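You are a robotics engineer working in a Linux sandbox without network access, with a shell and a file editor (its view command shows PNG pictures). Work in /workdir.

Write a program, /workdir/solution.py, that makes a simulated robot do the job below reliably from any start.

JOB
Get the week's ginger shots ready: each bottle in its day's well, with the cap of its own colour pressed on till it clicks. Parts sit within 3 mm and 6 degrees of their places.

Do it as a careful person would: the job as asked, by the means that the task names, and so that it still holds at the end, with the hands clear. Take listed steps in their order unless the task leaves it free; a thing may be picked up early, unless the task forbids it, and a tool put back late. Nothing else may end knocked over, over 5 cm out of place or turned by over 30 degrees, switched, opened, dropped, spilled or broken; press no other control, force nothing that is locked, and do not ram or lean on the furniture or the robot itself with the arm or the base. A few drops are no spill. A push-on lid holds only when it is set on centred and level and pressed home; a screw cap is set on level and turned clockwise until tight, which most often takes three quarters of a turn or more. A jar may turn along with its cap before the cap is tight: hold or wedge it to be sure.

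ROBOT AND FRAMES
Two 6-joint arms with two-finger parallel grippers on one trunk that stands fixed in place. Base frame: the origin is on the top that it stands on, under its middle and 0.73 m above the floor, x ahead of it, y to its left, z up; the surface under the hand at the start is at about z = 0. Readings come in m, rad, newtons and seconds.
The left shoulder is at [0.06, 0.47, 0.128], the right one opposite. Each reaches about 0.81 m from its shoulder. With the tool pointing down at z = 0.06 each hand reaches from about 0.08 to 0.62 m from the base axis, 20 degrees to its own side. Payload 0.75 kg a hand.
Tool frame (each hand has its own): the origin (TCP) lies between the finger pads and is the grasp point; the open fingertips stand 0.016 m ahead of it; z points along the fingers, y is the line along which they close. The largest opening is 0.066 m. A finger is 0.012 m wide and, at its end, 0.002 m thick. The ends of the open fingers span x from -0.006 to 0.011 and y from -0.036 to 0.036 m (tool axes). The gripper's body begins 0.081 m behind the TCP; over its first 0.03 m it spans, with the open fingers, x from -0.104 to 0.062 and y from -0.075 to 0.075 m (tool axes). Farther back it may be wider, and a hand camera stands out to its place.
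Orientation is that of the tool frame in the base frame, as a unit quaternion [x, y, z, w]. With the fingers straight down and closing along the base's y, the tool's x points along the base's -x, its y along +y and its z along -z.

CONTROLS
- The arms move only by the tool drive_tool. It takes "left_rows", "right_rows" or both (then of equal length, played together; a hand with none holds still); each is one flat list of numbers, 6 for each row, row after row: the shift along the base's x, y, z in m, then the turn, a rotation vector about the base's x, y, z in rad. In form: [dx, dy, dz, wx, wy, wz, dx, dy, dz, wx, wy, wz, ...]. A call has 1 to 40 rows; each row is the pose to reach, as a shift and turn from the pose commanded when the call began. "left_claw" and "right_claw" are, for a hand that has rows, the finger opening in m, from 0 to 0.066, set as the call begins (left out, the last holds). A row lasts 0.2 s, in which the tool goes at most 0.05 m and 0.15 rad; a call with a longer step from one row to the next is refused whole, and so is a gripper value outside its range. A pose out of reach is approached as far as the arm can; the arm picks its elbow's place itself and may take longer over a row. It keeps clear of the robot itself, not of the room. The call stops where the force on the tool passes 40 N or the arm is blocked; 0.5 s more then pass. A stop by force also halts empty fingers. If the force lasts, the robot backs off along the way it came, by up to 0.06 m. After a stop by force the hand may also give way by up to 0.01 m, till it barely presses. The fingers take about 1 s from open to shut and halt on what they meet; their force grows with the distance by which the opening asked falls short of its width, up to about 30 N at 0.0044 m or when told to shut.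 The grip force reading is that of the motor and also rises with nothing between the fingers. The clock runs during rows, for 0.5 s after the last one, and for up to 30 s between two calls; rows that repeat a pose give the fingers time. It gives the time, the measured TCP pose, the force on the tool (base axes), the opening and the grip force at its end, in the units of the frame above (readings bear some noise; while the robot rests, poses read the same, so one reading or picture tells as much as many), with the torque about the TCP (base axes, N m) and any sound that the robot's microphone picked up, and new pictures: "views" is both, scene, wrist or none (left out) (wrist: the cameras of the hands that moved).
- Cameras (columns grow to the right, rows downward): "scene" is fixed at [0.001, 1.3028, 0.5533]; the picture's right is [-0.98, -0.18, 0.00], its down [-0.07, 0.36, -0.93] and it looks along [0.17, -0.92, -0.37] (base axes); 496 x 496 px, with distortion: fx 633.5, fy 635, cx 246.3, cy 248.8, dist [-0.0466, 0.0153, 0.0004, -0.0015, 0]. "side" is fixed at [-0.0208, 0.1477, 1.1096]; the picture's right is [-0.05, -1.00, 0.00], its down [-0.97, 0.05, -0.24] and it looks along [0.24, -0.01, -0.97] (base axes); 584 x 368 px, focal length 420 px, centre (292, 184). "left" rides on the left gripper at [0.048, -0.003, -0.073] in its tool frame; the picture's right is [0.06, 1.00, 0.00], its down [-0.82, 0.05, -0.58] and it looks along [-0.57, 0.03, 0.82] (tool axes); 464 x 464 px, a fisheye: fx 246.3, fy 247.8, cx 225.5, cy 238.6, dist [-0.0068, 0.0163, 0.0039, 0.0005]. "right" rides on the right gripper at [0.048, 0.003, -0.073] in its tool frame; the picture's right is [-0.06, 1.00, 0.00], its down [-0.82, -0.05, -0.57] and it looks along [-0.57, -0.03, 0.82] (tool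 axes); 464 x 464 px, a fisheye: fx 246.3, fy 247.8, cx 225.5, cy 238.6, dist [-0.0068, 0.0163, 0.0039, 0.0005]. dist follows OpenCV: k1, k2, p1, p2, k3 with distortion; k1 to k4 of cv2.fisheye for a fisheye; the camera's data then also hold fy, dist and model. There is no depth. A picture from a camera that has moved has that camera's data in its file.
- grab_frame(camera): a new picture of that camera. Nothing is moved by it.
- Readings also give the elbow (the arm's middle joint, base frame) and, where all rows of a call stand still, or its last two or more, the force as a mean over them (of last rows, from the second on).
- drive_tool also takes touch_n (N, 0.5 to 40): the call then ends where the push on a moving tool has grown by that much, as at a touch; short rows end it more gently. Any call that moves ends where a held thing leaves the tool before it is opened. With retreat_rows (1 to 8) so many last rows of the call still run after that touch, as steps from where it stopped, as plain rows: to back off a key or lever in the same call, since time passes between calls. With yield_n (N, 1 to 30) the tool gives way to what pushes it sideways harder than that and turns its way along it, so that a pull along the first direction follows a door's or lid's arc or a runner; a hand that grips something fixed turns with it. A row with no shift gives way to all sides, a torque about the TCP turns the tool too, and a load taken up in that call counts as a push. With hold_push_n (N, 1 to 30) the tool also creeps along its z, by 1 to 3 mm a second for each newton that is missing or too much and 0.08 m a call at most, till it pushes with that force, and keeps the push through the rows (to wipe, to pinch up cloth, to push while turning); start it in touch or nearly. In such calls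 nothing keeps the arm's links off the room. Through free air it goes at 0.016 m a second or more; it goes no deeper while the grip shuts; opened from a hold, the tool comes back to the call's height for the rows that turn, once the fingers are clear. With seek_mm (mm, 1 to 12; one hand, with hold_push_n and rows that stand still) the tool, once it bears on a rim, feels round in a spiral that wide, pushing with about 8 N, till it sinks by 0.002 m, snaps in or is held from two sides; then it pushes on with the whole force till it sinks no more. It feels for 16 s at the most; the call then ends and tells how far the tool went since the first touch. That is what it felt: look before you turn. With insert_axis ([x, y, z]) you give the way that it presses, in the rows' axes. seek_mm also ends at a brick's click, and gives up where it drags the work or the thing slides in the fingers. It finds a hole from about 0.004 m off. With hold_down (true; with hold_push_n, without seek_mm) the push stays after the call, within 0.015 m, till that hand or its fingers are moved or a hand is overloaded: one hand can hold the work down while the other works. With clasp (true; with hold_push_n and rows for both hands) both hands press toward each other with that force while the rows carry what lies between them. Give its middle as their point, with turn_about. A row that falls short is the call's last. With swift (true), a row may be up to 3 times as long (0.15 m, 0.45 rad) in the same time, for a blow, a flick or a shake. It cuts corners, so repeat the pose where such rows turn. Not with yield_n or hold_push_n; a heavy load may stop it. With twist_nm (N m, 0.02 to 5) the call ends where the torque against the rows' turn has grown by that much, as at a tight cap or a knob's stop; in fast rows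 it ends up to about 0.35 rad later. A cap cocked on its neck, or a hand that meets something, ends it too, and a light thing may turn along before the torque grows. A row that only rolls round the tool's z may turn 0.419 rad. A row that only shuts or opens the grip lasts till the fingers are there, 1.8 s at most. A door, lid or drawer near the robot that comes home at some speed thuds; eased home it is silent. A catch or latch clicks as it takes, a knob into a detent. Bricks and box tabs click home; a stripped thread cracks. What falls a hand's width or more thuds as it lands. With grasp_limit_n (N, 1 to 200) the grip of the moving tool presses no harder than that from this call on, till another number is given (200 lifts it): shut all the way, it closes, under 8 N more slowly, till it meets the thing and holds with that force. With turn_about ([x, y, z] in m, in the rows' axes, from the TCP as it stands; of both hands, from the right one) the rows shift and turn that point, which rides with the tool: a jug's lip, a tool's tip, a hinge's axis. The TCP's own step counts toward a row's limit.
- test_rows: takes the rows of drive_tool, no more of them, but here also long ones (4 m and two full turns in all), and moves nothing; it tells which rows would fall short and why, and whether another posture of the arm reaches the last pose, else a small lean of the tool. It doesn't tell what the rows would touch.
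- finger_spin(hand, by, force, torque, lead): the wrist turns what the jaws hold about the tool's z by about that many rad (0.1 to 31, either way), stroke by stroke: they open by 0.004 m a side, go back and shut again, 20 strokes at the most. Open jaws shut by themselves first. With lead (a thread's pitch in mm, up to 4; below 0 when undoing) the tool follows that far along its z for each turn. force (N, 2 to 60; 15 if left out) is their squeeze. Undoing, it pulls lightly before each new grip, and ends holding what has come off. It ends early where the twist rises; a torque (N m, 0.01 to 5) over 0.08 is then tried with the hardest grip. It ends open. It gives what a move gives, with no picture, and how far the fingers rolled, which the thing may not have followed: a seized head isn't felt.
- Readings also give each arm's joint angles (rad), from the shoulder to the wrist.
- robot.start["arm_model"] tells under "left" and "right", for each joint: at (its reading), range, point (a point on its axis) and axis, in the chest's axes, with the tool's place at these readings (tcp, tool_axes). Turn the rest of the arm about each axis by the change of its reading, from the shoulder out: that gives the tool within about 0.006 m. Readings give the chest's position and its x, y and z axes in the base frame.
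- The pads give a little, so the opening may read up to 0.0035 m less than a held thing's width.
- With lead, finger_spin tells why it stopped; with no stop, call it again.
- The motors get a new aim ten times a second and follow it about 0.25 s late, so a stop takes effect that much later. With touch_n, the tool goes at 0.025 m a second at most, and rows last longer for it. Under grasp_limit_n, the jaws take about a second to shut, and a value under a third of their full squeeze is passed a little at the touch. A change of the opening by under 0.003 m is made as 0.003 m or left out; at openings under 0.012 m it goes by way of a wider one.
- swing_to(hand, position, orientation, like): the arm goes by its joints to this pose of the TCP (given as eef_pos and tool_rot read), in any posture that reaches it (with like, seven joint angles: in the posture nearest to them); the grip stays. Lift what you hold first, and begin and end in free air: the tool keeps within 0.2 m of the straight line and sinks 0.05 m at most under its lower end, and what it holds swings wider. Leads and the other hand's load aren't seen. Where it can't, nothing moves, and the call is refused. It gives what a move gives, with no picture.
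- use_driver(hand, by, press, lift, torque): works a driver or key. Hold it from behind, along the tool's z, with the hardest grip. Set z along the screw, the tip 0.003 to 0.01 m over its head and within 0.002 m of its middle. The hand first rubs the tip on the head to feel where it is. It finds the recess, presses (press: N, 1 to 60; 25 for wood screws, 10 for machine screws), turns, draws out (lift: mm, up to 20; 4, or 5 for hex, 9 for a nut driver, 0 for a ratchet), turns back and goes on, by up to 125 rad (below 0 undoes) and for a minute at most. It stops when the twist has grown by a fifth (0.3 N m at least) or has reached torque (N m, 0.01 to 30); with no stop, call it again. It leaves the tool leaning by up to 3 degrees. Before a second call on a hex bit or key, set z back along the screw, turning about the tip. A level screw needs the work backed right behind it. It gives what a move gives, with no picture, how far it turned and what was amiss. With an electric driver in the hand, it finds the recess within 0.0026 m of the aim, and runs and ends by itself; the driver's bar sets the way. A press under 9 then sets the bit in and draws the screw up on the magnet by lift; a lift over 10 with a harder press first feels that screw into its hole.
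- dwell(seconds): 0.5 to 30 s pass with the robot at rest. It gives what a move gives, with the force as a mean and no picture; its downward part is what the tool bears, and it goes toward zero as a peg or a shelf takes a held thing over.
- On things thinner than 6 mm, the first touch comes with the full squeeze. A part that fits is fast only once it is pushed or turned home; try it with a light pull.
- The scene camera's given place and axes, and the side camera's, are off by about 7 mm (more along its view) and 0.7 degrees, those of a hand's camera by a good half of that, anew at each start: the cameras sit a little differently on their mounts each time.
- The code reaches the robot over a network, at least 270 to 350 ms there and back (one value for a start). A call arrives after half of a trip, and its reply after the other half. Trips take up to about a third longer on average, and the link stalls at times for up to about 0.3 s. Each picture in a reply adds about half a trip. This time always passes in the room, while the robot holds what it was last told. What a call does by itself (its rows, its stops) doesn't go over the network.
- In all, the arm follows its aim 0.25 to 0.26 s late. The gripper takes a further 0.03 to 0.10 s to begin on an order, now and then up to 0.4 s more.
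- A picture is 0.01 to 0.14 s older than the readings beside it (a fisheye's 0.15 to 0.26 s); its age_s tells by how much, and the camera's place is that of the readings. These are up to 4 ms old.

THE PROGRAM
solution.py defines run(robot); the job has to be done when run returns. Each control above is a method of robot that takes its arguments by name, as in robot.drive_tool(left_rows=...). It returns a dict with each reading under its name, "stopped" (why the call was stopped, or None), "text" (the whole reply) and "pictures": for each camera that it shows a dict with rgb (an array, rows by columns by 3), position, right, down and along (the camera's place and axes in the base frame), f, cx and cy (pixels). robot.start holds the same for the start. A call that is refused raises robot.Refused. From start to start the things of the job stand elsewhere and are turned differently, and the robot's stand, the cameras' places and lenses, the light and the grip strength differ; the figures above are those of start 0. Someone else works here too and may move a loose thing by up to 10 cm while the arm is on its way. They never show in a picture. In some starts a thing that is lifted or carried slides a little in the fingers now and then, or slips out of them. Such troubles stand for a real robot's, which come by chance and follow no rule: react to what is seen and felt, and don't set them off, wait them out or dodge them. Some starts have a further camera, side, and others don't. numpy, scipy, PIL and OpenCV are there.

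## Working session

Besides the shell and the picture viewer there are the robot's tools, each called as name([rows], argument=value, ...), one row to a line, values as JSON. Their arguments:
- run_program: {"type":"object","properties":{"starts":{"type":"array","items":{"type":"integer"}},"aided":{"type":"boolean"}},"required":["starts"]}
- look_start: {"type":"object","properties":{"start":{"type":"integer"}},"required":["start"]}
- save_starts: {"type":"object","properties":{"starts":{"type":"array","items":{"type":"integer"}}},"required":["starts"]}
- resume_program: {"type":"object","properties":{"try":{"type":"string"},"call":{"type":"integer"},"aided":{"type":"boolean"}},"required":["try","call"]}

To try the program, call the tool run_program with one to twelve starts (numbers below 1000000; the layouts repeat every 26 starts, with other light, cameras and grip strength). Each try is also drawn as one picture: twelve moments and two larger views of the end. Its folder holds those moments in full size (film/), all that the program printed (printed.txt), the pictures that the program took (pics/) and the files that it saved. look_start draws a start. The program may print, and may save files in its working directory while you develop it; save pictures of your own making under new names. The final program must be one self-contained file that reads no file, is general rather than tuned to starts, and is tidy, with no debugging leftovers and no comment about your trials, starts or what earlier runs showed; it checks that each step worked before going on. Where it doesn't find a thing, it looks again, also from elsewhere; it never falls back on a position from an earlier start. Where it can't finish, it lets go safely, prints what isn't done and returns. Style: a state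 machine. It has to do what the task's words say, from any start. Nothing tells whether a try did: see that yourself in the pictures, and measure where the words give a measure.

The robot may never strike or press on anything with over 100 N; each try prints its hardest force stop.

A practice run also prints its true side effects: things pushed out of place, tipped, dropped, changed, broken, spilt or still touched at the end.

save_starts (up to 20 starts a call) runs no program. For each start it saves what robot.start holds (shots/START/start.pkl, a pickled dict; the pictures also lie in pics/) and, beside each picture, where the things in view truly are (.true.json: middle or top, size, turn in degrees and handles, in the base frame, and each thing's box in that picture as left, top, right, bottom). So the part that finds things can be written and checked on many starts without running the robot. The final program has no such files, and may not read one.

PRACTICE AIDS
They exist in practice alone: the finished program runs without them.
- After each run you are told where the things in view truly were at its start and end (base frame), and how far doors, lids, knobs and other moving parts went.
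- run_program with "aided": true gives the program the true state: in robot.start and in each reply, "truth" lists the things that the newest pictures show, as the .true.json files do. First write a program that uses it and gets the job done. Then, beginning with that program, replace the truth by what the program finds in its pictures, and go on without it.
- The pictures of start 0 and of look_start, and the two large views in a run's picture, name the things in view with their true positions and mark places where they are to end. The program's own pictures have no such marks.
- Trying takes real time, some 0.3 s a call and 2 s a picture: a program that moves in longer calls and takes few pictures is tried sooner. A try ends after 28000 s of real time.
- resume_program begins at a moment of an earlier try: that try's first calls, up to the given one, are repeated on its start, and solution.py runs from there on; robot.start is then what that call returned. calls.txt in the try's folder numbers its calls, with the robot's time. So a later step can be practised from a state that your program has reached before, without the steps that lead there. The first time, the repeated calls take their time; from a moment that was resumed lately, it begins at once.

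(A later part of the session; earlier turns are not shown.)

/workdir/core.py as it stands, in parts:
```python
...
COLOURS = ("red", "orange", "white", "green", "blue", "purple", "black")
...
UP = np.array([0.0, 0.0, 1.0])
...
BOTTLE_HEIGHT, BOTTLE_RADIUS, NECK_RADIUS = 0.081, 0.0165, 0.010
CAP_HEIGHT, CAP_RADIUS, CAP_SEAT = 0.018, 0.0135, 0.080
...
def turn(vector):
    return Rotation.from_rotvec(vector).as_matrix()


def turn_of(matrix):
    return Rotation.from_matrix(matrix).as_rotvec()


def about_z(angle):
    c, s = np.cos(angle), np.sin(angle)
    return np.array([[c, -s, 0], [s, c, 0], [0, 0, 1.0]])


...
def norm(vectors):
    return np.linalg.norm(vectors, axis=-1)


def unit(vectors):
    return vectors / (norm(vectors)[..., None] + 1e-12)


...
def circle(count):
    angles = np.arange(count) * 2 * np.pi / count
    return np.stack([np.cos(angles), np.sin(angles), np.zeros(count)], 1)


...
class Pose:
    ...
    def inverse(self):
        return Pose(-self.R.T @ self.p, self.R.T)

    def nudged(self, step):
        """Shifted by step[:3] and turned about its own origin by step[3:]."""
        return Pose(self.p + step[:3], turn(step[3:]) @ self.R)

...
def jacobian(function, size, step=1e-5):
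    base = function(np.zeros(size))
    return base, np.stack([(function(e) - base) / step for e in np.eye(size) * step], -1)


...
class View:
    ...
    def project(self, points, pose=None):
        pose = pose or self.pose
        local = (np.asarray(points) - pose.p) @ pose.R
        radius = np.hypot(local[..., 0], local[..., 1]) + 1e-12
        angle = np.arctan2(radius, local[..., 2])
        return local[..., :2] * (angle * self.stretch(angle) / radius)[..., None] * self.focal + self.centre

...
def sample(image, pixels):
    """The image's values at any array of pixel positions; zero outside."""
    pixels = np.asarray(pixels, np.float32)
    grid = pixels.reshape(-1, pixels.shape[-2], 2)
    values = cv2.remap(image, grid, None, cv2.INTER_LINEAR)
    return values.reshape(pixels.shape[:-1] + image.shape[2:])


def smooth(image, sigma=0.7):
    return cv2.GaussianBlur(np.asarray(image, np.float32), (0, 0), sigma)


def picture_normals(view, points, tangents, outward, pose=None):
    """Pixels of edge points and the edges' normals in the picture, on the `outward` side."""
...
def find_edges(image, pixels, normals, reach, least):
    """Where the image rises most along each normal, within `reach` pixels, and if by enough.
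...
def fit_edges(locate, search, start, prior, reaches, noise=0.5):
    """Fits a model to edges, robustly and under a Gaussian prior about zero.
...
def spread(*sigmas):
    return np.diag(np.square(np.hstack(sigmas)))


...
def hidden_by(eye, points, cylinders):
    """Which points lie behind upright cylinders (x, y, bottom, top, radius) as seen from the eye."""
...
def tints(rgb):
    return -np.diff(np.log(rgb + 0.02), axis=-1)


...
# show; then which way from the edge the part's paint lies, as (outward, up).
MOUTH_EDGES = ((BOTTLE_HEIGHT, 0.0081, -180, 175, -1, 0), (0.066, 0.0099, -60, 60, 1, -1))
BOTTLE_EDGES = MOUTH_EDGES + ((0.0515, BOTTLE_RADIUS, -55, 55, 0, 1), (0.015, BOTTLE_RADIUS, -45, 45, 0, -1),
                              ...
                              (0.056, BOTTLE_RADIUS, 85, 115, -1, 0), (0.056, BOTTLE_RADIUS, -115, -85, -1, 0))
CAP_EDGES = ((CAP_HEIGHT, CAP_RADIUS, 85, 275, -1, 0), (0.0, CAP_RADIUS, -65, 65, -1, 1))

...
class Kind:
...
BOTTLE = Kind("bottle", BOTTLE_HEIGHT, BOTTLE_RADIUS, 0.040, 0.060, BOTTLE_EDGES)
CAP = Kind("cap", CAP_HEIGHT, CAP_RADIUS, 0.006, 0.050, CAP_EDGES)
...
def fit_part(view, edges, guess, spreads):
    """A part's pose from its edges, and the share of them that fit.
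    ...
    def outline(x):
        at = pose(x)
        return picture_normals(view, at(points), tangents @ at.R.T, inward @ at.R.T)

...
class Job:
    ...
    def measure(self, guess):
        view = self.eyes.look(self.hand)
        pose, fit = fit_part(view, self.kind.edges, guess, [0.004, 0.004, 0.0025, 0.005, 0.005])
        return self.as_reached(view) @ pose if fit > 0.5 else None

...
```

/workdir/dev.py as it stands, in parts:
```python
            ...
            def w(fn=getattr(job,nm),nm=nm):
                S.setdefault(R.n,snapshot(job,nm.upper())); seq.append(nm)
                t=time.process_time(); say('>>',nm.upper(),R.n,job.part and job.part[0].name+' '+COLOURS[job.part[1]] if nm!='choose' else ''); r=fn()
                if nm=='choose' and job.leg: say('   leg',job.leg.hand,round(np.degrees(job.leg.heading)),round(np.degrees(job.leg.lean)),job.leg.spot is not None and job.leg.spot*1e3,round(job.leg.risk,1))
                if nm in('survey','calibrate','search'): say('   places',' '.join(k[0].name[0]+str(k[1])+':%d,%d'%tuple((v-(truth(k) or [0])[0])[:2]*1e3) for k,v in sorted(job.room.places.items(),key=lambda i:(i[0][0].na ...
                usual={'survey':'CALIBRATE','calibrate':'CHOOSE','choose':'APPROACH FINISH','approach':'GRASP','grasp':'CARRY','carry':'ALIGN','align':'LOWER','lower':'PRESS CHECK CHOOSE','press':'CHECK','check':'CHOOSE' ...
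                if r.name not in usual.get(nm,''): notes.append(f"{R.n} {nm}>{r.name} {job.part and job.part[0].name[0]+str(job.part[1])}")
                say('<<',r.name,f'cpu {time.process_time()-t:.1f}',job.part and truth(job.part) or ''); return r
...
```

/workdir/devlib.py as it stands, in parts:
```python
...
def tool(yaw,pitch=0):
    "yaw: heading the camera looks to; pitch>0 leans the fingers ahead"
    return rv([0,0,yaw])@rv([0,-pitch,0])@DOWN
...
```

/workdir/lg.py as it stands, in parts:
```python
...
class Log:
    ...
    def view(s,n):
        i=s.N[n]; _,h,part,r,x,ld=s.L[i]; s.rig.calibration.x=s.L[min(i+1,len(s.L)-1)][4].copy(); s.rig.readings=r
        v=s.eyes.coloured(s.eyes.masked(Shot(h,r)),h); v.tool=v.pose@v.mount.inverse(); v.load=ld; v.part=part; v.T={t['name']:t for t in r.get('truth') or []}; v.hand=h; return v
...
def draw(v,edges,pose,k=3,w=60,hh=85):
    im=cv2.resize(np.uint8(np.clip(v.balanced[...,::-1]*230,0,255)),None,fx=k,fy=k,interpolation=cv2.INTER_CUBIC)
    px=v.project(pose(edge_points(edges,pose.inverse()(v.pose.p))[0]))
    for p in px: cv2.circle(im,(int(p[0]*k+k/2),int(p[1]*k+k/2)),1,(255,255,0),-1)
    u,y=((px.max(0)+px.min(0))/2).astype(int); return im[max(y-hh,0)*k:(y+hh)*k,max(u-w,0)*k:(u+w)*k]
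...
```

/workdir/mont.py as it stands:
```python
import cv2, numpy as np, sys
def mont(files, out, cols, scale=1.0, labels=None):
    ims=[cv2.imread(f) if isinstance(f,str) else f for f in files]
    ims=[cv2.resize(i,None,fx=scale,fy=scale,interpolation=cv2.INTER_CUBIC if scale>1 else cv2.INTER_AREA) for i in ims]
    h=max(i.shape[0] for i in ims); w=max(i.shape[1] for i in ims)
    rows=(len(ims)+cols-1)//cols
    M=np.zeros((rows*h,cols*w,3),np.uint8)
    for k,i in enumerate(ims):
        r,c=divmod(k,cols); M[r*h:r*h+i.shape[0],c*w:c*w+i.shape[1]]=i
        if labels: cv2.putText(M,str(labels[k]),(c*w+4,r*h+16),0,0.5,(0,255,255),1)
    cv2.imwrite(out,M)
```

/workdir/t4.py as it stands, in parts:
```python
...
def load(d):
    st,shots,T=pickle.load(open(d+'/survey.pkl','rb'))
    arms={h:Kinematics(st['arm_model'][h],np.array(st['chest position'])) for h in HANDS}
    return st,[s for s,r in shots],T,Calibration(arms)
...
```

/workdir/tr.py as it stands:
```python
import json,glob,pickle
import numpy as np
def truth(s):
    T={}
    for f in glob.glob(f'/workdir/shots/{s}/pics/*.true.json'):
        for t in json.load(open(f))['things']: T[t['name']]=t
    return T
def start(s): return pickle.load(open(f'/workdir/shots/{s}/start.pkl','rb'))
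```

run_program(starts=[1], aided=true)

```text
start 1: the program ran to its end; ended at 1708 s after 975 calls; force stops 0; side effects: none; picture: runs/012_start1/film.png
truly, at the start (base frame, m): marble shot stand middle [0.254, -0.044, 0.018], turned 90.0 degrees; red shot bottle middle [0.263, 0.264, 0.041], turned -26.0 degrees; orange shot bottle middle [0.234, 0.197, 0.041], turned -40.0 degrees; white shot bottle middle [0.121, 0.166, 0.041], turned -34.0 degrees; green shot bottle middle [0.139, 0.018, 0.041], turned -56.0 degrees; blue shot bottle middle [0.111, 0.083, 0.041], turned -64.0 degrees; purple shot bottle middle [0.301, 0.335, 0.041], turned -37.0 degrees; black shot bottle middle [0.121, 0.315, 0.041], turned 63.0 degrees; red bottle cap middle [0.147, -0.09, 0.009], turned -128.0 degrees; orange bottle cap middle [0.208, -0.342, 0.009], turned -42.0 degrees; white bottle cap middle [0.357, -0.32, 0.009], turned -123.0 degrees; green bottle cap middle [0.068, -0.048, 0.009], turned -176.0 degrees; blue bottle cap middle [0.102, -0.151, 0.009], turned -25.0 degrees; purple bottle cap middle [0.054, 0.077, 0.009], turned 58.0 degrees; black bottle cap middle [0.381, -0.17, 0.009], turned -100.0 degrees; leaflet middle [0.505, 0.127, 0.133], turned -102.0 degrees
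truly, at the end (base frame, m): marble shot stand middle [0.253, -0.042, 0.018], turned 89.0 degrees; red shot bottle middle [0.088, -0.099, 0.041], turned -50.0 degrees; orange shot bottle middle [0.242, -0.137, 0.053], turned -54.0 degrees; white shot bottle middle [0.242, -0.089, 0.053], turned -27.0 degrees; green shot bottle middle [0.242, -0.041, 0.053], turned -47.0 degrees; blue shot bottle middle [0.243, 0.007, 0.053], turned -49.0 degrees; purple shot bottle middle [0.244, 0.054, 0.053], turned -73.0 degrees; black shot bottle middle [0.244, 0.102, 0.053], turned 52.0 degrees; red bottle cap middle [0.147, -0.09, 0.009], turned -128.0 degrees; orange bottle cap middle [0.242, -0.137, 0.089], turned -23.0 degrees; white bottle cap middle [0.242, -0.089, 0.089], turned -85.0 degrees; green bottle cap middle [0.242, -0.041, 0.089], turned -49.0 degrees; blue bottle cap middle [0.243, 0.007, 0.089], turned -51.0 degrees; purple bottle cap middle [0.244, 0.054, 0.089], turned -22.0 degrees; black bottle cap middle [0.244, 0.102, 0.089], turned 159.0 degrees; lid middle [0.54, -0.53, 0.107], turned -78.0 degrees
Not done: the red bottle for MON.
Not done: the red cap for MON.
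clicks 6 | 231 align>CARRY b0 ; 239 align>CARRY b0 ; 246 align>CARRY b0 ; 256 align>PUT_BACK b0 ; 256 put_back>CARRY b0 ; 282 grasp>CHOOSE b0 ; 409 lower>CARRY b1 ; 416 align>CARRY b1 ; 439 lower>CARRY b1 ; 485 align>CARRY b2 ; 492 align>CARRY b2 ; 502 align>CARRY b2 ; 886 approach>LOOK_AROUND c6 ; 914 lower>CARRY c6 ; 916 carry>CARRY c6 ; 918 carry>CARRY c6 ; 920 carry>PUT_BACK c6 ; 920 put_back>CARRY c6
```

```bash
cd /workdir; grep -E "leg|places" runs/012_start1/log.txt | cut -c1-200 | head -24; awk '/>> CARRY 2[0-9][0-9] /{c=1} c' runs/012_start1/log.txt | head -34 | cut -c1-150
```

```text
   places b0:4,-2 b1:3,-2 b2:3,-1 b3:2,0 b4:2,0 b5:5,-3 b6:2,0 c0:2,0 c1:0,0 c2:0,-1 c3:1,1 c4:0,0 c5:2,0 c6:0,-3 stand [255.9 -44.9  89.1]
   places b0:3,-2 b1:2,0 b2:2,0 b3:1,-1 b4:0,1 b5:5,-3 b6:4,3 c0:1,0 c1:0,0 c2:0,-1 c3:0,0 c4:0,0 c5:2,0 c6:0,-1 stand [255.5 -44.8  89.1]
   leg left -75 12 [130. -40.   0.] 3.5
   leg left -127 24 [  80. -100.    0.] 10.9
   leg left -133 24 [170.  60.   0.] 19.5
   leg left -165 12 [130. -40.   0.] 5.2
   leg left -127 24 [100. -90.   0.] 19.5
   leg left -146 36 False 25.7
   leg left 49 -24 [  60. -100.    0.] 9.6
   leg left -131 24 [  60. -110.    0.] 9.9
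   leg left -135 24 [170. -30.   0.] 11.8
   leg left -32 24 [  90. -100.    0.] 5.6
   leg left -57 36 False 8.3
   leg left -78 24 False 4.4
   leg left -80 12 False 2.0
   leg left -83 0 False 1.0
   leg left -29 0 False 1.0
   leg left -66 0 False 1.0
   leg right 41 0 False 0.1
   leg right 26 0 False 0.0
   leg right -61 -12 False 6.3
   leg right 95 0 False 0.2
   leg left 15 -12 [120.  70.   0.] 4.2
   leg left -67 0 False 0.0
>> CARRY 224 bottle red
  225 l n12 foot [ 243.5 -186.3  120.9] F [-5 16 -4] op 31 tilt [ 1.3 -0.7]   
  226 l n1 foot [ 243.5 -186.4  121. ] F [-5 16 -4] op 31 tilt [ 1.3 -0.7]   PIC
   fit bottle 0.35 d [-0.3  0.   2.1] [ 0.7 -1.8] at [ 243.6 -185.8  122.2] tool [22.4  0.  42.4] stand True 77 82
   fit bottle 0.48 d [-0.3  0.4 -0.1] [-0.2  6.5] at [ 243.9 -185.7  120. ] tool [23.7  0.4 44.1] stand True 77 82
<< ALIGN cpu 0.2 ([0.243, -0.182, 0.161], 1)
>> ALIGN 226 bottle red
  227 l n5 foot [ 243.1 -189.    52.5] F [  5 -14  -2] op 31 tilt [-0.2 -0.3]   
  228 l n2 foot [ 241.4 -189.3   47.2] F [ 0 -4  1] op 31 tilt [0.2 0.3]   
  229 l n2 foot [ 242.2 -189.5   46.4] F [ 3 -6  1] op 31 tilt [-0.3  0.3]   
  230 l n1 foot [ 242.2 -189.4   46.2] F [ 2 -6  1] op 31 tilt [-0.3  0.3]   PIC
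   fit bottle 0.5 d [-2.  -1.  -0.4] [-0.2  1.3] at [ 240.8 -187.7   45.8] tool [25.3 -0.6 43.1] stand False 46 76
   fit bottle 0.51 d [-2.1 -0.7 -0.4] [0.  1.5] at [ 241.  -187.5   45.8] tool [25.5 -0.3 43. ] stand False 46 76
  231 l n6 foot [ 240.2 -188.2  134.7] F [-1  2 -5] op 31 tilt [ 0.4 -1.8]   
<< CARRY cpu 0.2 ([0.238, -0.181, 0.176], 7)
>> CARRY 231 bottle red
  232 l n3 foot [ 237.5 -188.9  110. ] F [  3 -11   1] op 31 tilt [ 1.3 -1.3]   
  233 l n1 foot [ 237.5 -188.5  109.9] F [ 2 -9 -1] op 31 tilt [ 1.2 -1.4]   PIC
   fit bottle 0.47 d [ 2.2 -0.1  0.4] [-0.2 -1.4] at [ 238.  -190.4  110. ] tool [23.6 -0.4 44.2] stand True 61 74
   fit bottle 0.46 d [ 2.3 -0.1  0.4] [-0.2 -1.4] at [ 238.  -190.4  110. ] tool [23.5 -0.4 44.3] stand True 61 74
<< ALIGN cpu 0.3 ([0.236, -0.181, 0.151], 7)
>> ALIGN 233 bottle red
  234 l n4 foot [ 245.1 -189.8   68.8] F [ 1 -2  2] op 31 tilt [-0.4  0.8]   
  235 l n3 foot [ 244.2 -189.4   44. ] F [ 1 -1  2] op 31 tilt [0.1 0.1]   
  236 l n2 foot [ 242.4 -189.    41.9] F [0 1 1] op 31 tilt [ 0.4 -0.2]   
  237 l n1 foot [ 242.3 -188.9   41.6] F [0 2 0] op 31 tilt [ 0.4 -0.3]   PIC
   fit bottle 0.46 d [-2.2 -0.3 -0.5] [0.  1.2] at [ 241.4 -186.8   41.1] tool [25.5 -0.7 43.1] stand False 54 81
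   fit bottle 0.45 d [-2.2 -0.3 -0.5] [-0.   1.3] at [ 241.4 -186.8   41.1] tool [25.5 -0.8 43.1] stand False 54 81
  238 l n6 foot [ 239.9 -188.8  126.2] F [ 0  2 -5] op 31 tilt [ 1.  -2.4]   
  239 l n2 foot [ 240.3 -189.5  135.3] F [-1  7 -4] op 31 tilt [ 0.8 -2.1]   
<< CARRY cpu 0.2 ([0.239, -0.183, 0.176], 6)
>> CARRY 239 bottle red
  240 l n2 foot [ 237.8 -188.4  105.5] F [  4 -16   1] op 31 tilt [ 1.3 -2. ]   
  241 l n1 foot [ 237.9 -188.2  105.8] F [  4 -16   1] op 31 tilt [ 1.3 -2. ]   PIC
```

```bash
cd /workdir && grep -B1 "fit bottle" runs/012_start1/log.txt | grep -v "^--" | awk '/PIC/{n=$1} /fit bottle/{printf "%s:%s ", n,$3}'; echo; cat > u1.py <<'EOF'
from lg import *
g=Log(sys.argv[1]); ims=[]; ns=[int(a) for a in sys.argv[2:]]
for n in ns:
    v=g.view(n); 
    if v.load is None: continue
    k=BOTTLE if v.part[0]=='bottle' else CAP
    p,q=fit_part(v,k.edges,v.tool@v.load,[0.002,0.001,0.002,0.01,0.03]); ims.append(draw(v,k.edges,p,3,70,125)); print(n,q)
mont(ims,'v/a.png',4,.8,ns)
EOF
python u1.py runs/012_start1 226 230 484 113
```

```text
70:0.9 75:0.78 77:0.74 80:0.75 98:0.86 105:0.78 107:0.7 110:0.62 125:0.91 135:0.75 137:0.49 137:0.49 142:0.63 157:0.73 162:0.58 162:0.58 164:0.74 167:0.73 182:0.89 188:0.7 190:0.72 196:0.52 196:0.64 214:0.71 224:0.4 224:0.37 226:0.35 226:0.48 230:0.5 230:0.51 233:0.47 233:0.46 237:0.46 237:0.45 241:0.44 241:0.43 244:0.5 244:0.5 248:0.52 248:0.46 255:0.48 255:0.47 258:0.46 258:0.46 264:0.44 264:0.43 280:0.49 290:0.82 298:0.78 300:0.73 303:0.57 303:0.57 322:0.92 332:0.75 334:0.7 339:0.57 339:0.47 357:0.86 364:0.49 364:0.49 366:0.76 369:0.63 387:0.75 394:0.37 394:0.43 396:0.36 396:0.53 399:0.51 399:0.51 411:0.46 411:0.46 414:0.46 414:0.49 418:0.46 418:0.46 426:0.46 426:0.5 441:0.39 441:0.65 449:0.72 470:0.82 478:0.62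 480:0.73 484:0.59 484:0.6 487:0.66 491:0.61 494:0.71 501:0.59 501:0.57 504:0.7 508:0.66 529:0.79 534:0.83 536:0.82 540:0.77 563:0.93 568:0.89 570:0.81 573:0.66 593:0.94 598:0.92 600:0.88 607:0.76 628:0.73 633:0.65 635:0.7 638:0.68 
226 0.3482142857142857
230 0.5
484 0.5904761904761905Traceback (most recent call last):
  File "/workdir/u1.py", line 4, in <module>
    v=g.view(n);
  File "/workdir/lg.py", line 12, in view
    i=s.N[n]; _,h,part,r,x,ld=s.L[i]; s.rig.calibration.x=s.L[min(i+1,len(s.L)-1)][4].copy(); s.rig.readings=r
      ~~~^^^
KeyError: 113
```

```bash
cd /workdir && python u1.py runs/012_start1 226 230 484 600
```

```text
226 0.3482142857142857
230 0.5
484 0.5904761904761905
600 0.8921568627450981
```

View /workdir/v/a.png

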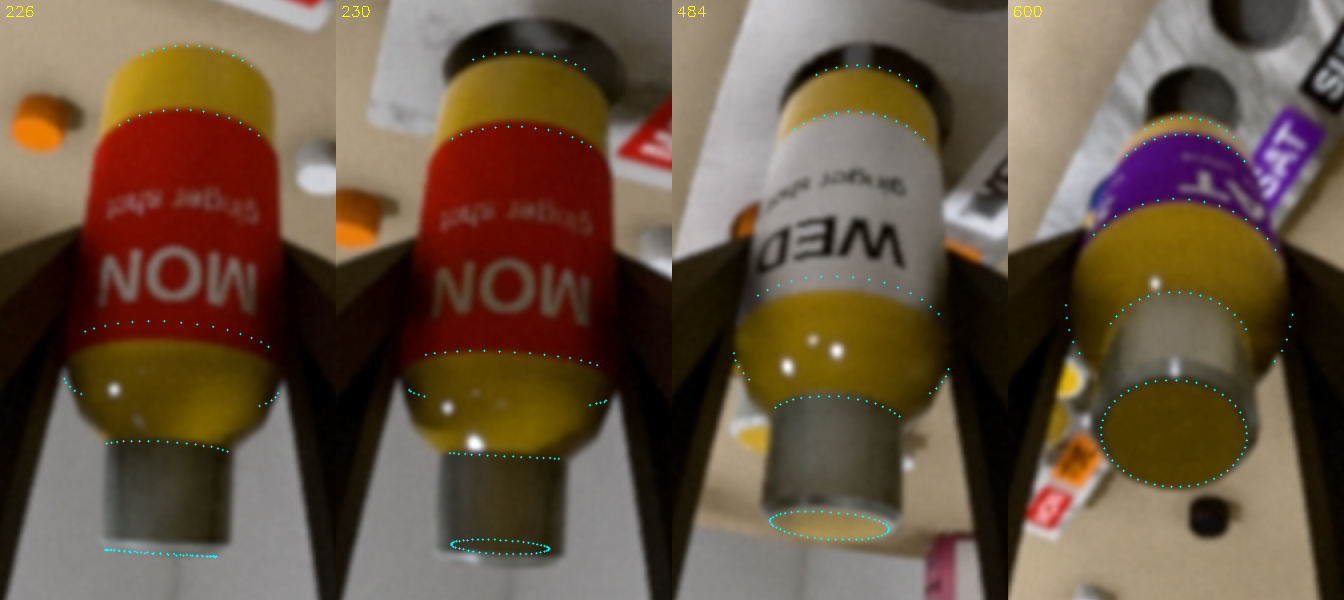

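```bash
cd /workdir && cat > u2.py <<'EOF'
import re,sys,numpy as np
L=open(sys.argv[1]+'/log.txt').read().split('\n'); R=[]
for i,l in enumerate(L):
    if l.startswith('>> CARRY'):
        j=i+1
        while 'PIC' not in L[j] and j<i+5: j+=1
        m=re.match(r'\s+\d+ (\w) n\d+ foot \[\s*([-\d.]+)\s+([-\d.]+)\s+([-\d.]+)',L[j])
        if m:
            x,y,z=map(float,m.groups()[1:]); s=470 if m[1]=='l' else -470
            R.append((int(np.hypot(x-60,y-s)),m[1],'c' if 'cap' in l else 'b',int(z)))
print(' '.join('%d%s%s:%d'%r for r in sorted(R)))
EOF
python u2.py runs/012_start1; python - <<'EOF'
import json,glob
t=json.load(open(glob.glob('/workdir/shots/1/*side.true.json')[0] if glob.glob('/workdir/shots/1/*side.true.json') else glob.glob('/workdir/shots/1/**/*scene.true.json',recursive=True)[0]))
t=t if isinstance(t,list) else list(t.values())[0]
print([ (x['name'],x.get('size')) for x in t][:3], t[1])
EOF
awk '/>> LOWER/{c++} /<</{if(p)print; p=0} />> LOWER/{p=1} p' runs/012_start1/log.txt | awk '/LOWER (40[0-9]|43[0-9]|90[0-9]|91[0-9]) /{c=1} c{print} /<</{c=0}' | cut -c1-120
```

```text
394rc:138 400lc:131 408lb:130 423lb:126 428lc:138 428lc:139 430lc:137 431lc:131 433lc:133 438rc:135 454lb:130 461rc:128 472lc:137 483rc:136 484lc:123 497lb:127 510lb:127 510lb:127 511lb:120 527rc:134 542lb:128 556lb:124 559lb:125 564lb:125 566lb:125 575lb:124 586lb:125 591lb:115 591lb:115 591lb:125 633lb:123 635lb:124 636lb:118 637lb:116 681lb:105 681lb:121 682lb:109 683lb:114
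>> LOWER 401 bottle orange
  402 l n3 foot [ 243.5 -142.1   34.9] F [ 0 -2  2] op 31 tilt [ 0.1 -0.2]   
  403 l n3 foot [ 244.7 -143.2   29.1] F [ 0 -2  2] op 31 tilt [-0.4  0.4]   
  404 l n3 foot [ 243.9 -143.7   26.2] F [ 0 -3  2] op 31 tilt [0.1 1. ]   
  405 l n3 foot [ 244.3 -143.6   21.8] F [1 0 3] op 31 tilt [-0.3  0.3]   
  406 l n3 foot [ 244.5 -144.3   20. ] F [ 0 -2  9] op 31 tilt [-0.4  0.5]   
  407 l n3 foot [ 244.3 -144.3   17.6] F [ 2 -4  1] op 31 tilt [-0.9  0.5]   
  408 l n7 foot [ 239.4 -141.1  109. ] F [ 0  1 -6] op 31 tilt [ 0.1 -1.5]   
  409 l n2 foot [ 239.4 -142.2  129.2] F [-1  0 -5] op 31 tilt [ 0.1 -1.5]   
<< CARRY cpu 0.0 ([0.237, -0.133, 0.171], 12)
>> LOWER 431 bottle orange
  432 l n3 foot [ 244.1 -141.5   37.7] F [ 0 -2  2] op 31 tilt [-0.2  0.5]   
  433 l n3 foot [ 243.7 -141.1   31.8] F [-1  1  3] op 31 tilt [0.2 0.1]   
  434 l n3 foot [ 244.3 -142.1   27.1] F [ 1 -2  2] op 31 tilt [-0.1  0.1]   
  435 l n3 foot [ 244.6 -142.6   23.6] F [ 2 -4  3] op 31 tilt [-0.2  0.6]   
  436 l n3 foot [ 244.1 -142.9   21.1] F [ 2 -8  5] op 31 tilt [-0.4  0.8]   
  437 l n3 foot [ 243.9 -142.8   21. ] F [ 0  1 -1] op 31 tilt [-0.5  0.8]   
  438 l n7 foot [ 243.9 -142.   111.4] F [-1  0 -6] op 31 tilt [ 0.3 -1.2]   
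  439 l n2 foot [ 244.2 -142.8  127.4] F [-1 -1 -6] op 31 tilt [ 0.3 -1.2]   
<< CARRY cpu 0.0 ([0.241, -0.133, 0.17], 11)
>> LOWER 908 cap black
  909 l n3 foot [247.5  99.8  95.9] F [ 0 -3 10] op 26 tilt [-0.1  0.3]   
  910 l n3 foot [247.2 100.6  86.7] F [ 1 -4  9] op 26 tilt [-0.   0.2]   
  911 l n3 foot [247.5 100.8  85.4] F [ 1 -4 16] op 26 tilt [-0.1  0.2]   
  912 l n2 foot [247.4 101.   85.5] F [ 1 -3  9] op 26 tilt [-0.1  0.2]   
  913 l n4 foot [246.9 102.9 114. ] F [-1  1 -5] op 26 tilt [ 0.6 -1.8]   
  914 l n2 foot [247.8 101.9 130.9] F [ 0  1 -4] op 26 tilt [ 0.3 -1.8]   
<< CARRY cpu 0.0 ([0.244, 0.103, 0.135], 7)Traceback (most recent call last):
  File "<stdin>", line 4, in <module>
TypeError: 'float' object is not iterable
```

```bash
cd /workdir && awk '/>> APPROACH 88[0-9]/{c=1} c' runs/012_start1/log.txt | grep -v -E "^  [0-9]+ .*   $" | head -48 | cut -c1-140; python -c "
from tr import *
t=truth(1); print([v for k,v in t.items() if 'red' in k] if isinstance(t,dict) else t[1])"
```

```text
>> APPROACH 883 cap black
  886 r n1 tip [166.1   7.7 134. ] F [-3 -9 -2] op 66   PIC
<< LOOK_AROUND cpu 0.2 ([0.118, -0.01, 0.009], 0)
>> LOOK_AROUND 886 cap black
  888 r n1 tip [ 109.  -100.2  199.3] F [2 6 1] op 66   PIC
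<< CHOOSE cpu 0.2 ([0.118, -0.01, 0.009], 0)
>> CHOOSE 888 
   leg left 67 -24 False 3.3
<< APPROACH cpu 0.4 ([0.118, -0.01, 0.009], 0)
>> APPROACH 889 cap black
  891 l n1 tip [ 75.7 -27.3 134.4] F [ 1 11 -3] op 66   PIC
<< GRASP cpu 0.2 ([0.118, -0.01, 0.009], 0)
>> GRASP 891 cap black
  895 l n1 tip [120.6 -10.2  29.6] F [-1  1  2] op 50   PIC
   fit cap 0.75 d [-0.9 -0.4  5.7] [-0.   0.2] at [120.3 -12.3   5.7] tool [-4.5 -0.5 38.9] stand False 0 0
  901 l n1 foot [117.8 -13.6 126.6] F [ 0 -3 -2] op 26 tilt [ 0.3 -0.4]   PIC
   fit cap 0.84 d [ 0.3  0.3 -0.9] [-0.  -0.1] at [117.6 -13.2 125.7] tool [ 0.9  0.3 21.5] stand False 24 29
<< CARRY cpu 0.3 ([0.116, -0.011, 0.13], 1)
>> CARRY 901 cap black
  904 l n1 foot [247.6  81.3 131.2] F [  4 -12   2] op 26 tilt [ 1.6 -0.8]   PIC
   fit cap 0.9 d [ 0.5 -0.7  0. ] [-0.   0.4] at [246.7  80.7 130.9] tool [ 0.5 -0.4 21.3] stand True 48 56
   fit mouth 0.58 d [-1.1 -0.6 -0.3] [-0. -0.] at [246.7 100.4  11.7] tool [-31.5   1.4 137.8] stand True 48 56
<< ALIGN cpu 0.2 ([0.244, 0.081, 0.134], 2)
>> ALIGN 904 cap black
  907 l n1 foot [246.7 100.7 106.8] F [ 1 -1  3] op 26 tilt [-0.3  0.4]   PIC
   fit cap 0.75 d [ 0.1  0.1 -0.3] [-0.1  0. ] at [246.6 100.5 106.6] tool [ 0.2 -0.2 21.6] stand True 37 44
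<< LOWER cpu 0.2 ([0.243, 0.102, 0.102], 1)
>> LOWER 908 cap black
<< CARRY cpu 0.0 ([0.244, 0.103, 0.135], 7)
>> CARRY 914 cap black
  916 l n1 foot [245.3  83.5 138.4] F [-2  7 -1] op 26 tilt [ 1.2 -0.4]   PIC
   fit cap 0.91 d [-0.3  0.   0.5] [-0.   0.2] at [245.5  83.7 138.9] tool [ 0.7 -0.2 21.2] stand True 52 63
   fit mouth 0.52 d [-1.  -0.7 -0.2] [-0.  0.] at [246.8 100.4  11.8] tool [-35.4   2.  144.2] stand True 52 63
<< CARRY cpu 0.2 ([0.242, 0.084, 0.143], 6)
>> CARRY 916 cap black
  918 l n1 foot [245.6  83.6 139.1] F [-3  8 -3] op 26 tilt [ 1.3 -0.5]   PIC
   fit cap 0.94 d [ 0.  -0.2 -0.2] [-0.   0.4] at [245.4  83.5 139. ] tool [ 0.6 -0.4 21.4] stand True 52 63
   fit mouth 0.52 d [-0.9 -0.7 -0.1] [ 0. -0.] at [246.8 100.6  11.9] tool [-35.1   2.1 144.6] stand True 52 63
<< CARRY cpu 0.2 ([0.242, 0.084, 0.143], 6)
>> CARRY 918 cap black
  920 l n1 foot [245.5  81.6 137.9] F [ 1 -1  1] op 26 tilt [ 1.4 -0.4]   PIC
   fit cap 0.88 d [0.2 0.2 0.5] [-0.1 -0. ] at [245.6  81.4 138.3] tool [ 0.6 -0.2 20.9] stand True 58 66
   fit mouth 0.52 d [-1.  -0.8 -0.2] [-0. -0.] at [246.8 100.6  11.8] tool [-31.9   2.1 144.6] stand True 58 66
<< PUT_BACK cpu 0.2 ([0.242, 0.082, 0.142], 5)
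>> PUT_BACK 920 cap black
<< CARRY cpu 0.0 ([0.242, 0.082, 0.142], 5)
>> CARRY 920 cap black
  923 l n1 foot [122.8 -10.9 123.6] F [ 2 -5  0] op 26 tilt [-0.9 -2.4]   PIC
[{'name': 'red shot bottle', 'centre': [0.263, 0.264, 0.041], 'size': [0.033, 0.033, 0.081], 'yaw': -26.0, 'tilt': 0, 'foot_top_z': [0.0, 0.081], 'box': [327, 68, 393, 116]}, {'name': 'red bottle cap', 'centre': [0.147, -0.09, 0.009], 'size': [0.027, 0.027, 0.018], 'yaw': -128.0, 'tilt': 0, 'foot_top_z': [0.0, 0.018], 'box': [27, -17, 76, 28]}]
```

```bash
cd /workdir && cat > src/d_shape.py <<'EOF'


# ---------------------------------------------------------------- a part's exact pose

# An outline is a table in the part's own axes, for a camera at `eye`.  Each row has a point
# on an edge, the edge's tangent and the way from the edge into the part's paint.
LABEL_FOOT, LABEL_TOP, SHOULDER, NECK_FOOT, MOUTH_RADIUS = 0.015, 0.053, 0.053, 0.066, 0.0081
ZFOOT, ZTOP, NECK_R = 0.0, 0.081, 0.010


def ring(eye, z, radius, out, up, least=-1.0, most=1.0):
    """A level circle, where its wall faces the camera by a cosine between `least` and `most`."""
    radial = circle(48)
    points = radius * radial + z * UP
    facing = (unit(eye - points) * radial).sum(1)
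    return np.hstack([points, np.cross(UP, radial), out * radial + up * UP])[(facing > least) & (facing <= most)]


def flanks(eye, heights, radius):
    """Both sides of an upright cylinder, if it is seen from the side."""
    away = norm(eye[:2])
    if away < radius + 0.25 * abs(eye[2] - heights[0]):
        return np.zeros((0, 9))
    sides = [about_z(np.arctan2(eye[1], eye[0]) + sign * np.arccos(radius / away))[:, 0] for sign in (-1, 1)]
    return np.array([(*(radius * side + z * UP), *UP, *-side) for side in sides for z in heights])


def shoulder_outline(eye):
    """The edge of the ball that forms the bottle's shoulder."""
    sight = eye - SHOULDER * UP
    near, across = BOTTLE_RADIUS / norm(sight), unit(np.cross(sight, UP + 1e-6))
    around = circle(48) @ [across, np.cross(unit(sight), across), UP]
    normals = near * unit(sight) + np.sqrt(1 - near ** 2) * around
    points = SHOULDER * UP + BOTTLE_RADIUS * normals
    shown = (normals[:, 2] > 0) & (norm(points[:, :2]) > NECK_RADIUS + 0.002)
    shown &= ~hidden_by(eye, points, [(0, 0, NECK_FOOT, BOTTLE_HEIGHT + 0.001, NECK_RADIUS + 0.0015)])
    return np.hstack([points, np.cross(unit(sight), around), -normals])[shown]


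def mouth_outline(eye):
    disc = [ring(eye, ZTOP, MOUTH_RADIUS, -1, 0)] if unit(eye - BOTTLE_HEIGHT * UP)[2] > 0.3 else []
    return np.concatenate(disc + [ring(eye, NECK_FOOT, NECK_R, 1, -1, 0.15), shoulder_outline(eye)])


def bottle_outline(eye):
    walls = [ring(eye, z, BOTTLE_RADIUS, 0, up, 0.12) for z, up in ((LABEL_TOP, 1), (LABEL_FOOT, -1), (ZFOOT, 1))]
    return np.concatenate(walls + [mouth_outline(eye), flanks(eye, np.linspace(0.002, 0.013, 7), BOTTLE_RADIUS)])


def cap_outline(eye):
    return np.concatenate([ring(eye, CAP_HEIGHT, CAP_RADIUS, -1, 0, most=0), ring(eye, 0, CAP_RADIUS, -1, 0, least=0),
                           flanks(eye, np.linspace(0.003, 0.015, 4), CAP_RADIUS)])


@dataclass(frozen=True)
class Kind:
    name: str
    height: float
    radius: float
    grip_height: float
    opening: float
    outline: object


BOTTLE = Kind("bottle", BOTTLE_HEIGHT, BOTTLE_RADIUS, 0.040, 0.060, bottle_outline)
CAP = Kind("cap", CAP_HEIGHT, CAP_RADIUS, 0.006, 0.050, cap_outline)


def yellowness(rgb):
    return (np.minimum(0.8 * rgb[..., 0], rgb[..., 1]) - rgb[..., 2]) / (rgb.max(-1) + 0.1)


def cap_likeness(view, pose):
    """How near each pixel's colour is to that of the cap at this pose, whatever its shade."""
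    pixels = view.project(pose(circle(12) * 0.007 + CAP_HEIGHT * UP))
    colour = np.median(sample(view.balanced, pixels), 0)
    shade = np.log((view.balanced.mean(-1) + 0.05) / (colour.mean() + 0.05))
    tint = norm(tints(view.balanced + 0.08) - tints(colour + 0.08))
    return -np.sqrt(tint ** 2 + (0.3 * shade) ** 2 + 0.002).astype(np.float32)


def fit_part(view, outline, guess, spreads):
    """A part's pose from its outline, and the share of the outline that fits.

    `spreads` tells how far it may lie from the guess: along the guess's x, y and z, and about its x and y.
    """
    if outline is cap_outline:
        image, exact = cap_likeness(view, guess), smooth((view.rgb / 255) ** 2.2, 0.6)
    else:
        image = exact = yellowness(view.balanced)
    spreads = np.r_[spreads, 1e-4]
    edges = outline(guess.inverse()(view.pose.p))
    middle = edges[:, 2].mean() * UP

    def pose(x):
        R = turn(x[3:])
        return guess @ Pose(x[:3] + middle - R @ middle, R)

    def in_picture(x):
        at = pose(x)
        return picture_normals(view, at(edges[:, :3]), edges[:, 3:6] @ at.R.T, edges[:, 6:] @ at.R.T)

    def search(x, reach):
        pixels, normals = in_picture(x)
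        seen, found = find_edges(image if reach > 3 else exact, pixels, normals, reach, 0.04)
        return seen, normals, found, sample(view.mask, pixels) > 0.5

    def contrast(x):
        pixels, normals = in_picture(x)
        rise = sample(image, pixels + 2 * normals) - sample(image, pixels - 2 * normals)
        return np.mean(np.tanh(rise / 0.16) * sample(view.mask, pixels)) - 0.004 * np.sum((x / spreads) ** 2)

    tries = np.random.default_rng(0).normal(size=(400, 6)) * spreads
    x = max(np.r_[[np.zeros(6)], tries], key=contrast)
    x = max(x + np.r_[[np.zeros(6)], 0.3 * tries[:100]], key=contrast)
    for reaches in ((5, 4, 3), (2, 2)):
        edges = outline(pose(x).inverse()(view.pose.p))
        x, _, good, visible = fit_edges(lambda x: view.project(pose(x)(edges[:, :3])), search, x, spread(spreads), reaches)
    return pose(x), good.sum() / max(visible.sum(), 0.5 * len(edges))
EOF
sed -i 's/MOUTH_EDGES/mouth_outline/; s/kind\.edges/kind.outline/g' src/f_eyes.py src/g_job.py; sed -i 's/CAP_EDGES/cap_outline/; s/MOUTH_EDGES/mouth_outline/' dev.py; sed -i 's/px=v.project(pose(edge_points(edges,pose.inverse()(v.pose.p))\[0\]))/px=v.project(pose(edges(pose.inverse()(v.pose.p))[:,:3]))/' lg.py; sed -i 's/k\.edges/k.outline/g' u1.py; sh build.sh
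cat > u3.py <<'EOF'
from lg import *
import core,re
from scipy.optimize import least_squares
D=[]
for rd in ('runs/012_start1','runs/009_start0'):
    g=Log(rd); txt=open(rd+'/log.txt').read().split('\n'); seen=set()
    for i,l in enumerate(txt):
        if 'fit bottle' in l and 'PIC' in txt[i-1]:
            n=int(txt[i-1].split()[0]); v=g.view(n); t=v.T.get(COLOURS[v.part[1]]+' shot bottle')
            if not t or t['tilt']>1 or n%2: continue
            at=np.array([float(x) for x in re.search(r'at \[(.*?)\]',l)[1].split()])/1e3
            v.y=yellowness(v.balanced); v.n=n; v.paints=None; v.at=Pose(at,np.eye(3)); v.t=np.array(t['centre'])-[0,0,.0405]; D.append(v)
names=['LABEL_FOOT','LABEL_TOP','SHOULDER','NECK_FOOT','MOUTH_RADIUS','ZFOOT','NECK_R']
print(len(D))
import inspect
for it in range(6):
    A=[];B=[];Q=[]
    for v in D:
        p,q=fit_part(v,bottle_outline,v.at,[.002,.002,.002,.012,.012]); v.p=p; Q.append(q); eye=p.inverse()(v.pose.p)
        E=bottle_outline(eye); px,nr=picture_normals(v,p(E[:,:3]),E[:,3:6]@p.R.T,E[:,6:]@p.R.T)
        e,f=find_edges(v.y,px,nr,4 if it<3 else 2,.04); r=((e-px)*nr).sum(1); w=f*(sample(v.mask,px)>.5)/(1+(r/(1.5 if it<3 else .8))**2)**2
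        Jp=jacobian(lambda x:(v.project(p.nudged(x)(E[:,:3]))*nr).sum(1),6)[1][:,:5]; Jg=[]
        for k in names:
            old=getattr(core,k); setattr(core,k,old+1e-7); E2=bottle_outline(eye); setattr(core,k,old)
            Jg.append(((v.project(p(E2[:,:3]))-px)*nr).sum(1)/1e-7 if len(E2)==len(E) else 0*r)
        Jg=np.array(Jg).T; H=Jp.T@(Jp*w[:,None])+np.diag([0,0,0,1,1])/.012**2*.25; C=Jp.T@(Jg*w[:,None]); b=Jp.T@(w*r)-np.r_[0,0,0,turn_of(p.R)[:2]]/.012**2*.25
        A.append(Jg.T@(Jg*w[:,None])-C.T@np.linalg.solve(H,C)); B.append(Jg.T@(w*r)-C.T@np.linalg.solve(H,b))
    d=np.linalg.solve(sum(A),sum(B))
    for k,x in zip(names,d): setattr(core,k,getattr(core,k)+x)
    print(np.mean(Q).round(3),np.min(Q).round(2),{k:round(getattr(core,k)*1e3,2).item() for k in names})
for v in D:
    eye=v.p.inverse()(v.pose.p); v.s=np.degrees(np.arctan2(norm(eye[:2]),eye[2]-.05))
D.sort(key=lambda v:v.s)
for v,q in [(v,fit_part(v,bottle_outline,v.at,[.002,.002,.002,.05,.05])) for v in D[::3]]: print(v.n,int(v.s),round(q[1],2),(q[0].p-v.t)*1e3,np.degrees(turn_of(q[0].R))[:2])
mont([draw(v,bottle_outline,v.p,3,70,125) for v in (D[0],D[len(D)//2],D[-6],D[-1])],'v/a.png',4,.8)
EOF
python u3.py
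```

```text
46
0.741 0.54 {'LABEL_FOOT': 14.83, 'LABEL_TOP': 53.39, 'SHOULDER': 52.17, 'NECK_FOOT': 65.73, 'MOUTH_RADIUS': 7.84, 'ZFOOT': -0.7, 'NECK_R': 9.66}
0.777 0.53 {'LABEL_FOOT': 14.87, 'LABEL_TOP': 53.6, 'SHOULDER': 51.86, 'NECK_FOOT': 65.64, 'MOUTH_RADIUS': 7.75, 'ZFOOT': -0.81, 'NECK_R': 9.5}
0.786 0.55 {'LABEL_FOOT': 14.94, 'LABEL_TOP': 53.68, 'SHOULDER': 51.75, 'NECK_FOOT': 65.6, 'MOUTH_RADIUS': 7.72, 'ZFOOT': -0.75, 'NECK_R': 9.43}
0.784 0.53 {'LABEL_FOOT': 14.74, 'LABEL_TOP': 53.54, 'SHOULDER': 51.81, 'NECK_FOOT': 65.52, 'MOUTH_RADIUS': 7.75, 'ZFOOT': -0.78, 'NECK_R': 9.43}
0.788 0.53 {'LABEL_FOOT': 14.62, 'LABEL_TOP': 53.46, 'SHOULDER': 51.83, 'NECK_FOOT': 65.48, 'MOUTH_RADIUS': 7.76, 'ZFOOT': -0.84, 'NECK_R': 9.43}
0.788 0.53 {'LABEL_FOOT': 14.55, 'LABEL_TOP': 53.42, 'SHOULDER': 51.86, 'NECK_FOOT': 65.46, 'MOUTH_RADIUS': 7.77, 'ZFOOT': -0.86, 'NECK_R': 9.43}
280 2 0.99 [ 0.13 -0.05  1.7 ] [0.56 0.82]
284 24 0.83 [-0.79 -2.58  2.89] [0.46 0.47]
302 26 0.78 [-0.87 -4.74  3.38] [-1.84  0.73]
462 27 0.72 [ 0.78 -3.08  3.26] [-1.24 -0.76]
600 28 0.91 [ 2.74 -3.78  2.32] [-1.7   0.38]
568 31 0.96 [ 2.88 -0.96  1.2 ] [ 0.07 -0.23]
182 37 0.73 [0.74 0.57 0.43] [0.71 0.32]
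98 37 0.75 [1.41 0.74 0.61] [0.53 0.29]
540 42 0.68 [ 4.35 -2.41  1.2 ] [-0.38 -1.  ]
162 42 0.53 [ 0.68 -1.17  1.29] [0.02 0.83]
214 48 0.73 [ 1.42 -0.45  0.51] [ 0.15 -0.33]
478 56 0.84 [ 4.   -1.75 -0.46] [ 1.15 -0.25]
298 57 0.88 [ 0.39 -2.39  1.29] [-0.27  1.07]
332 58 0.8 [-0.05 -3.23  0.52] [-1.41  0.51]
396 69 0.76 [ 1.13 -3.5   1.03] [-0.04  0.87]
224 72 0.84 [-2.41 -1.98  1.6 ] [0.21 0.35]
```

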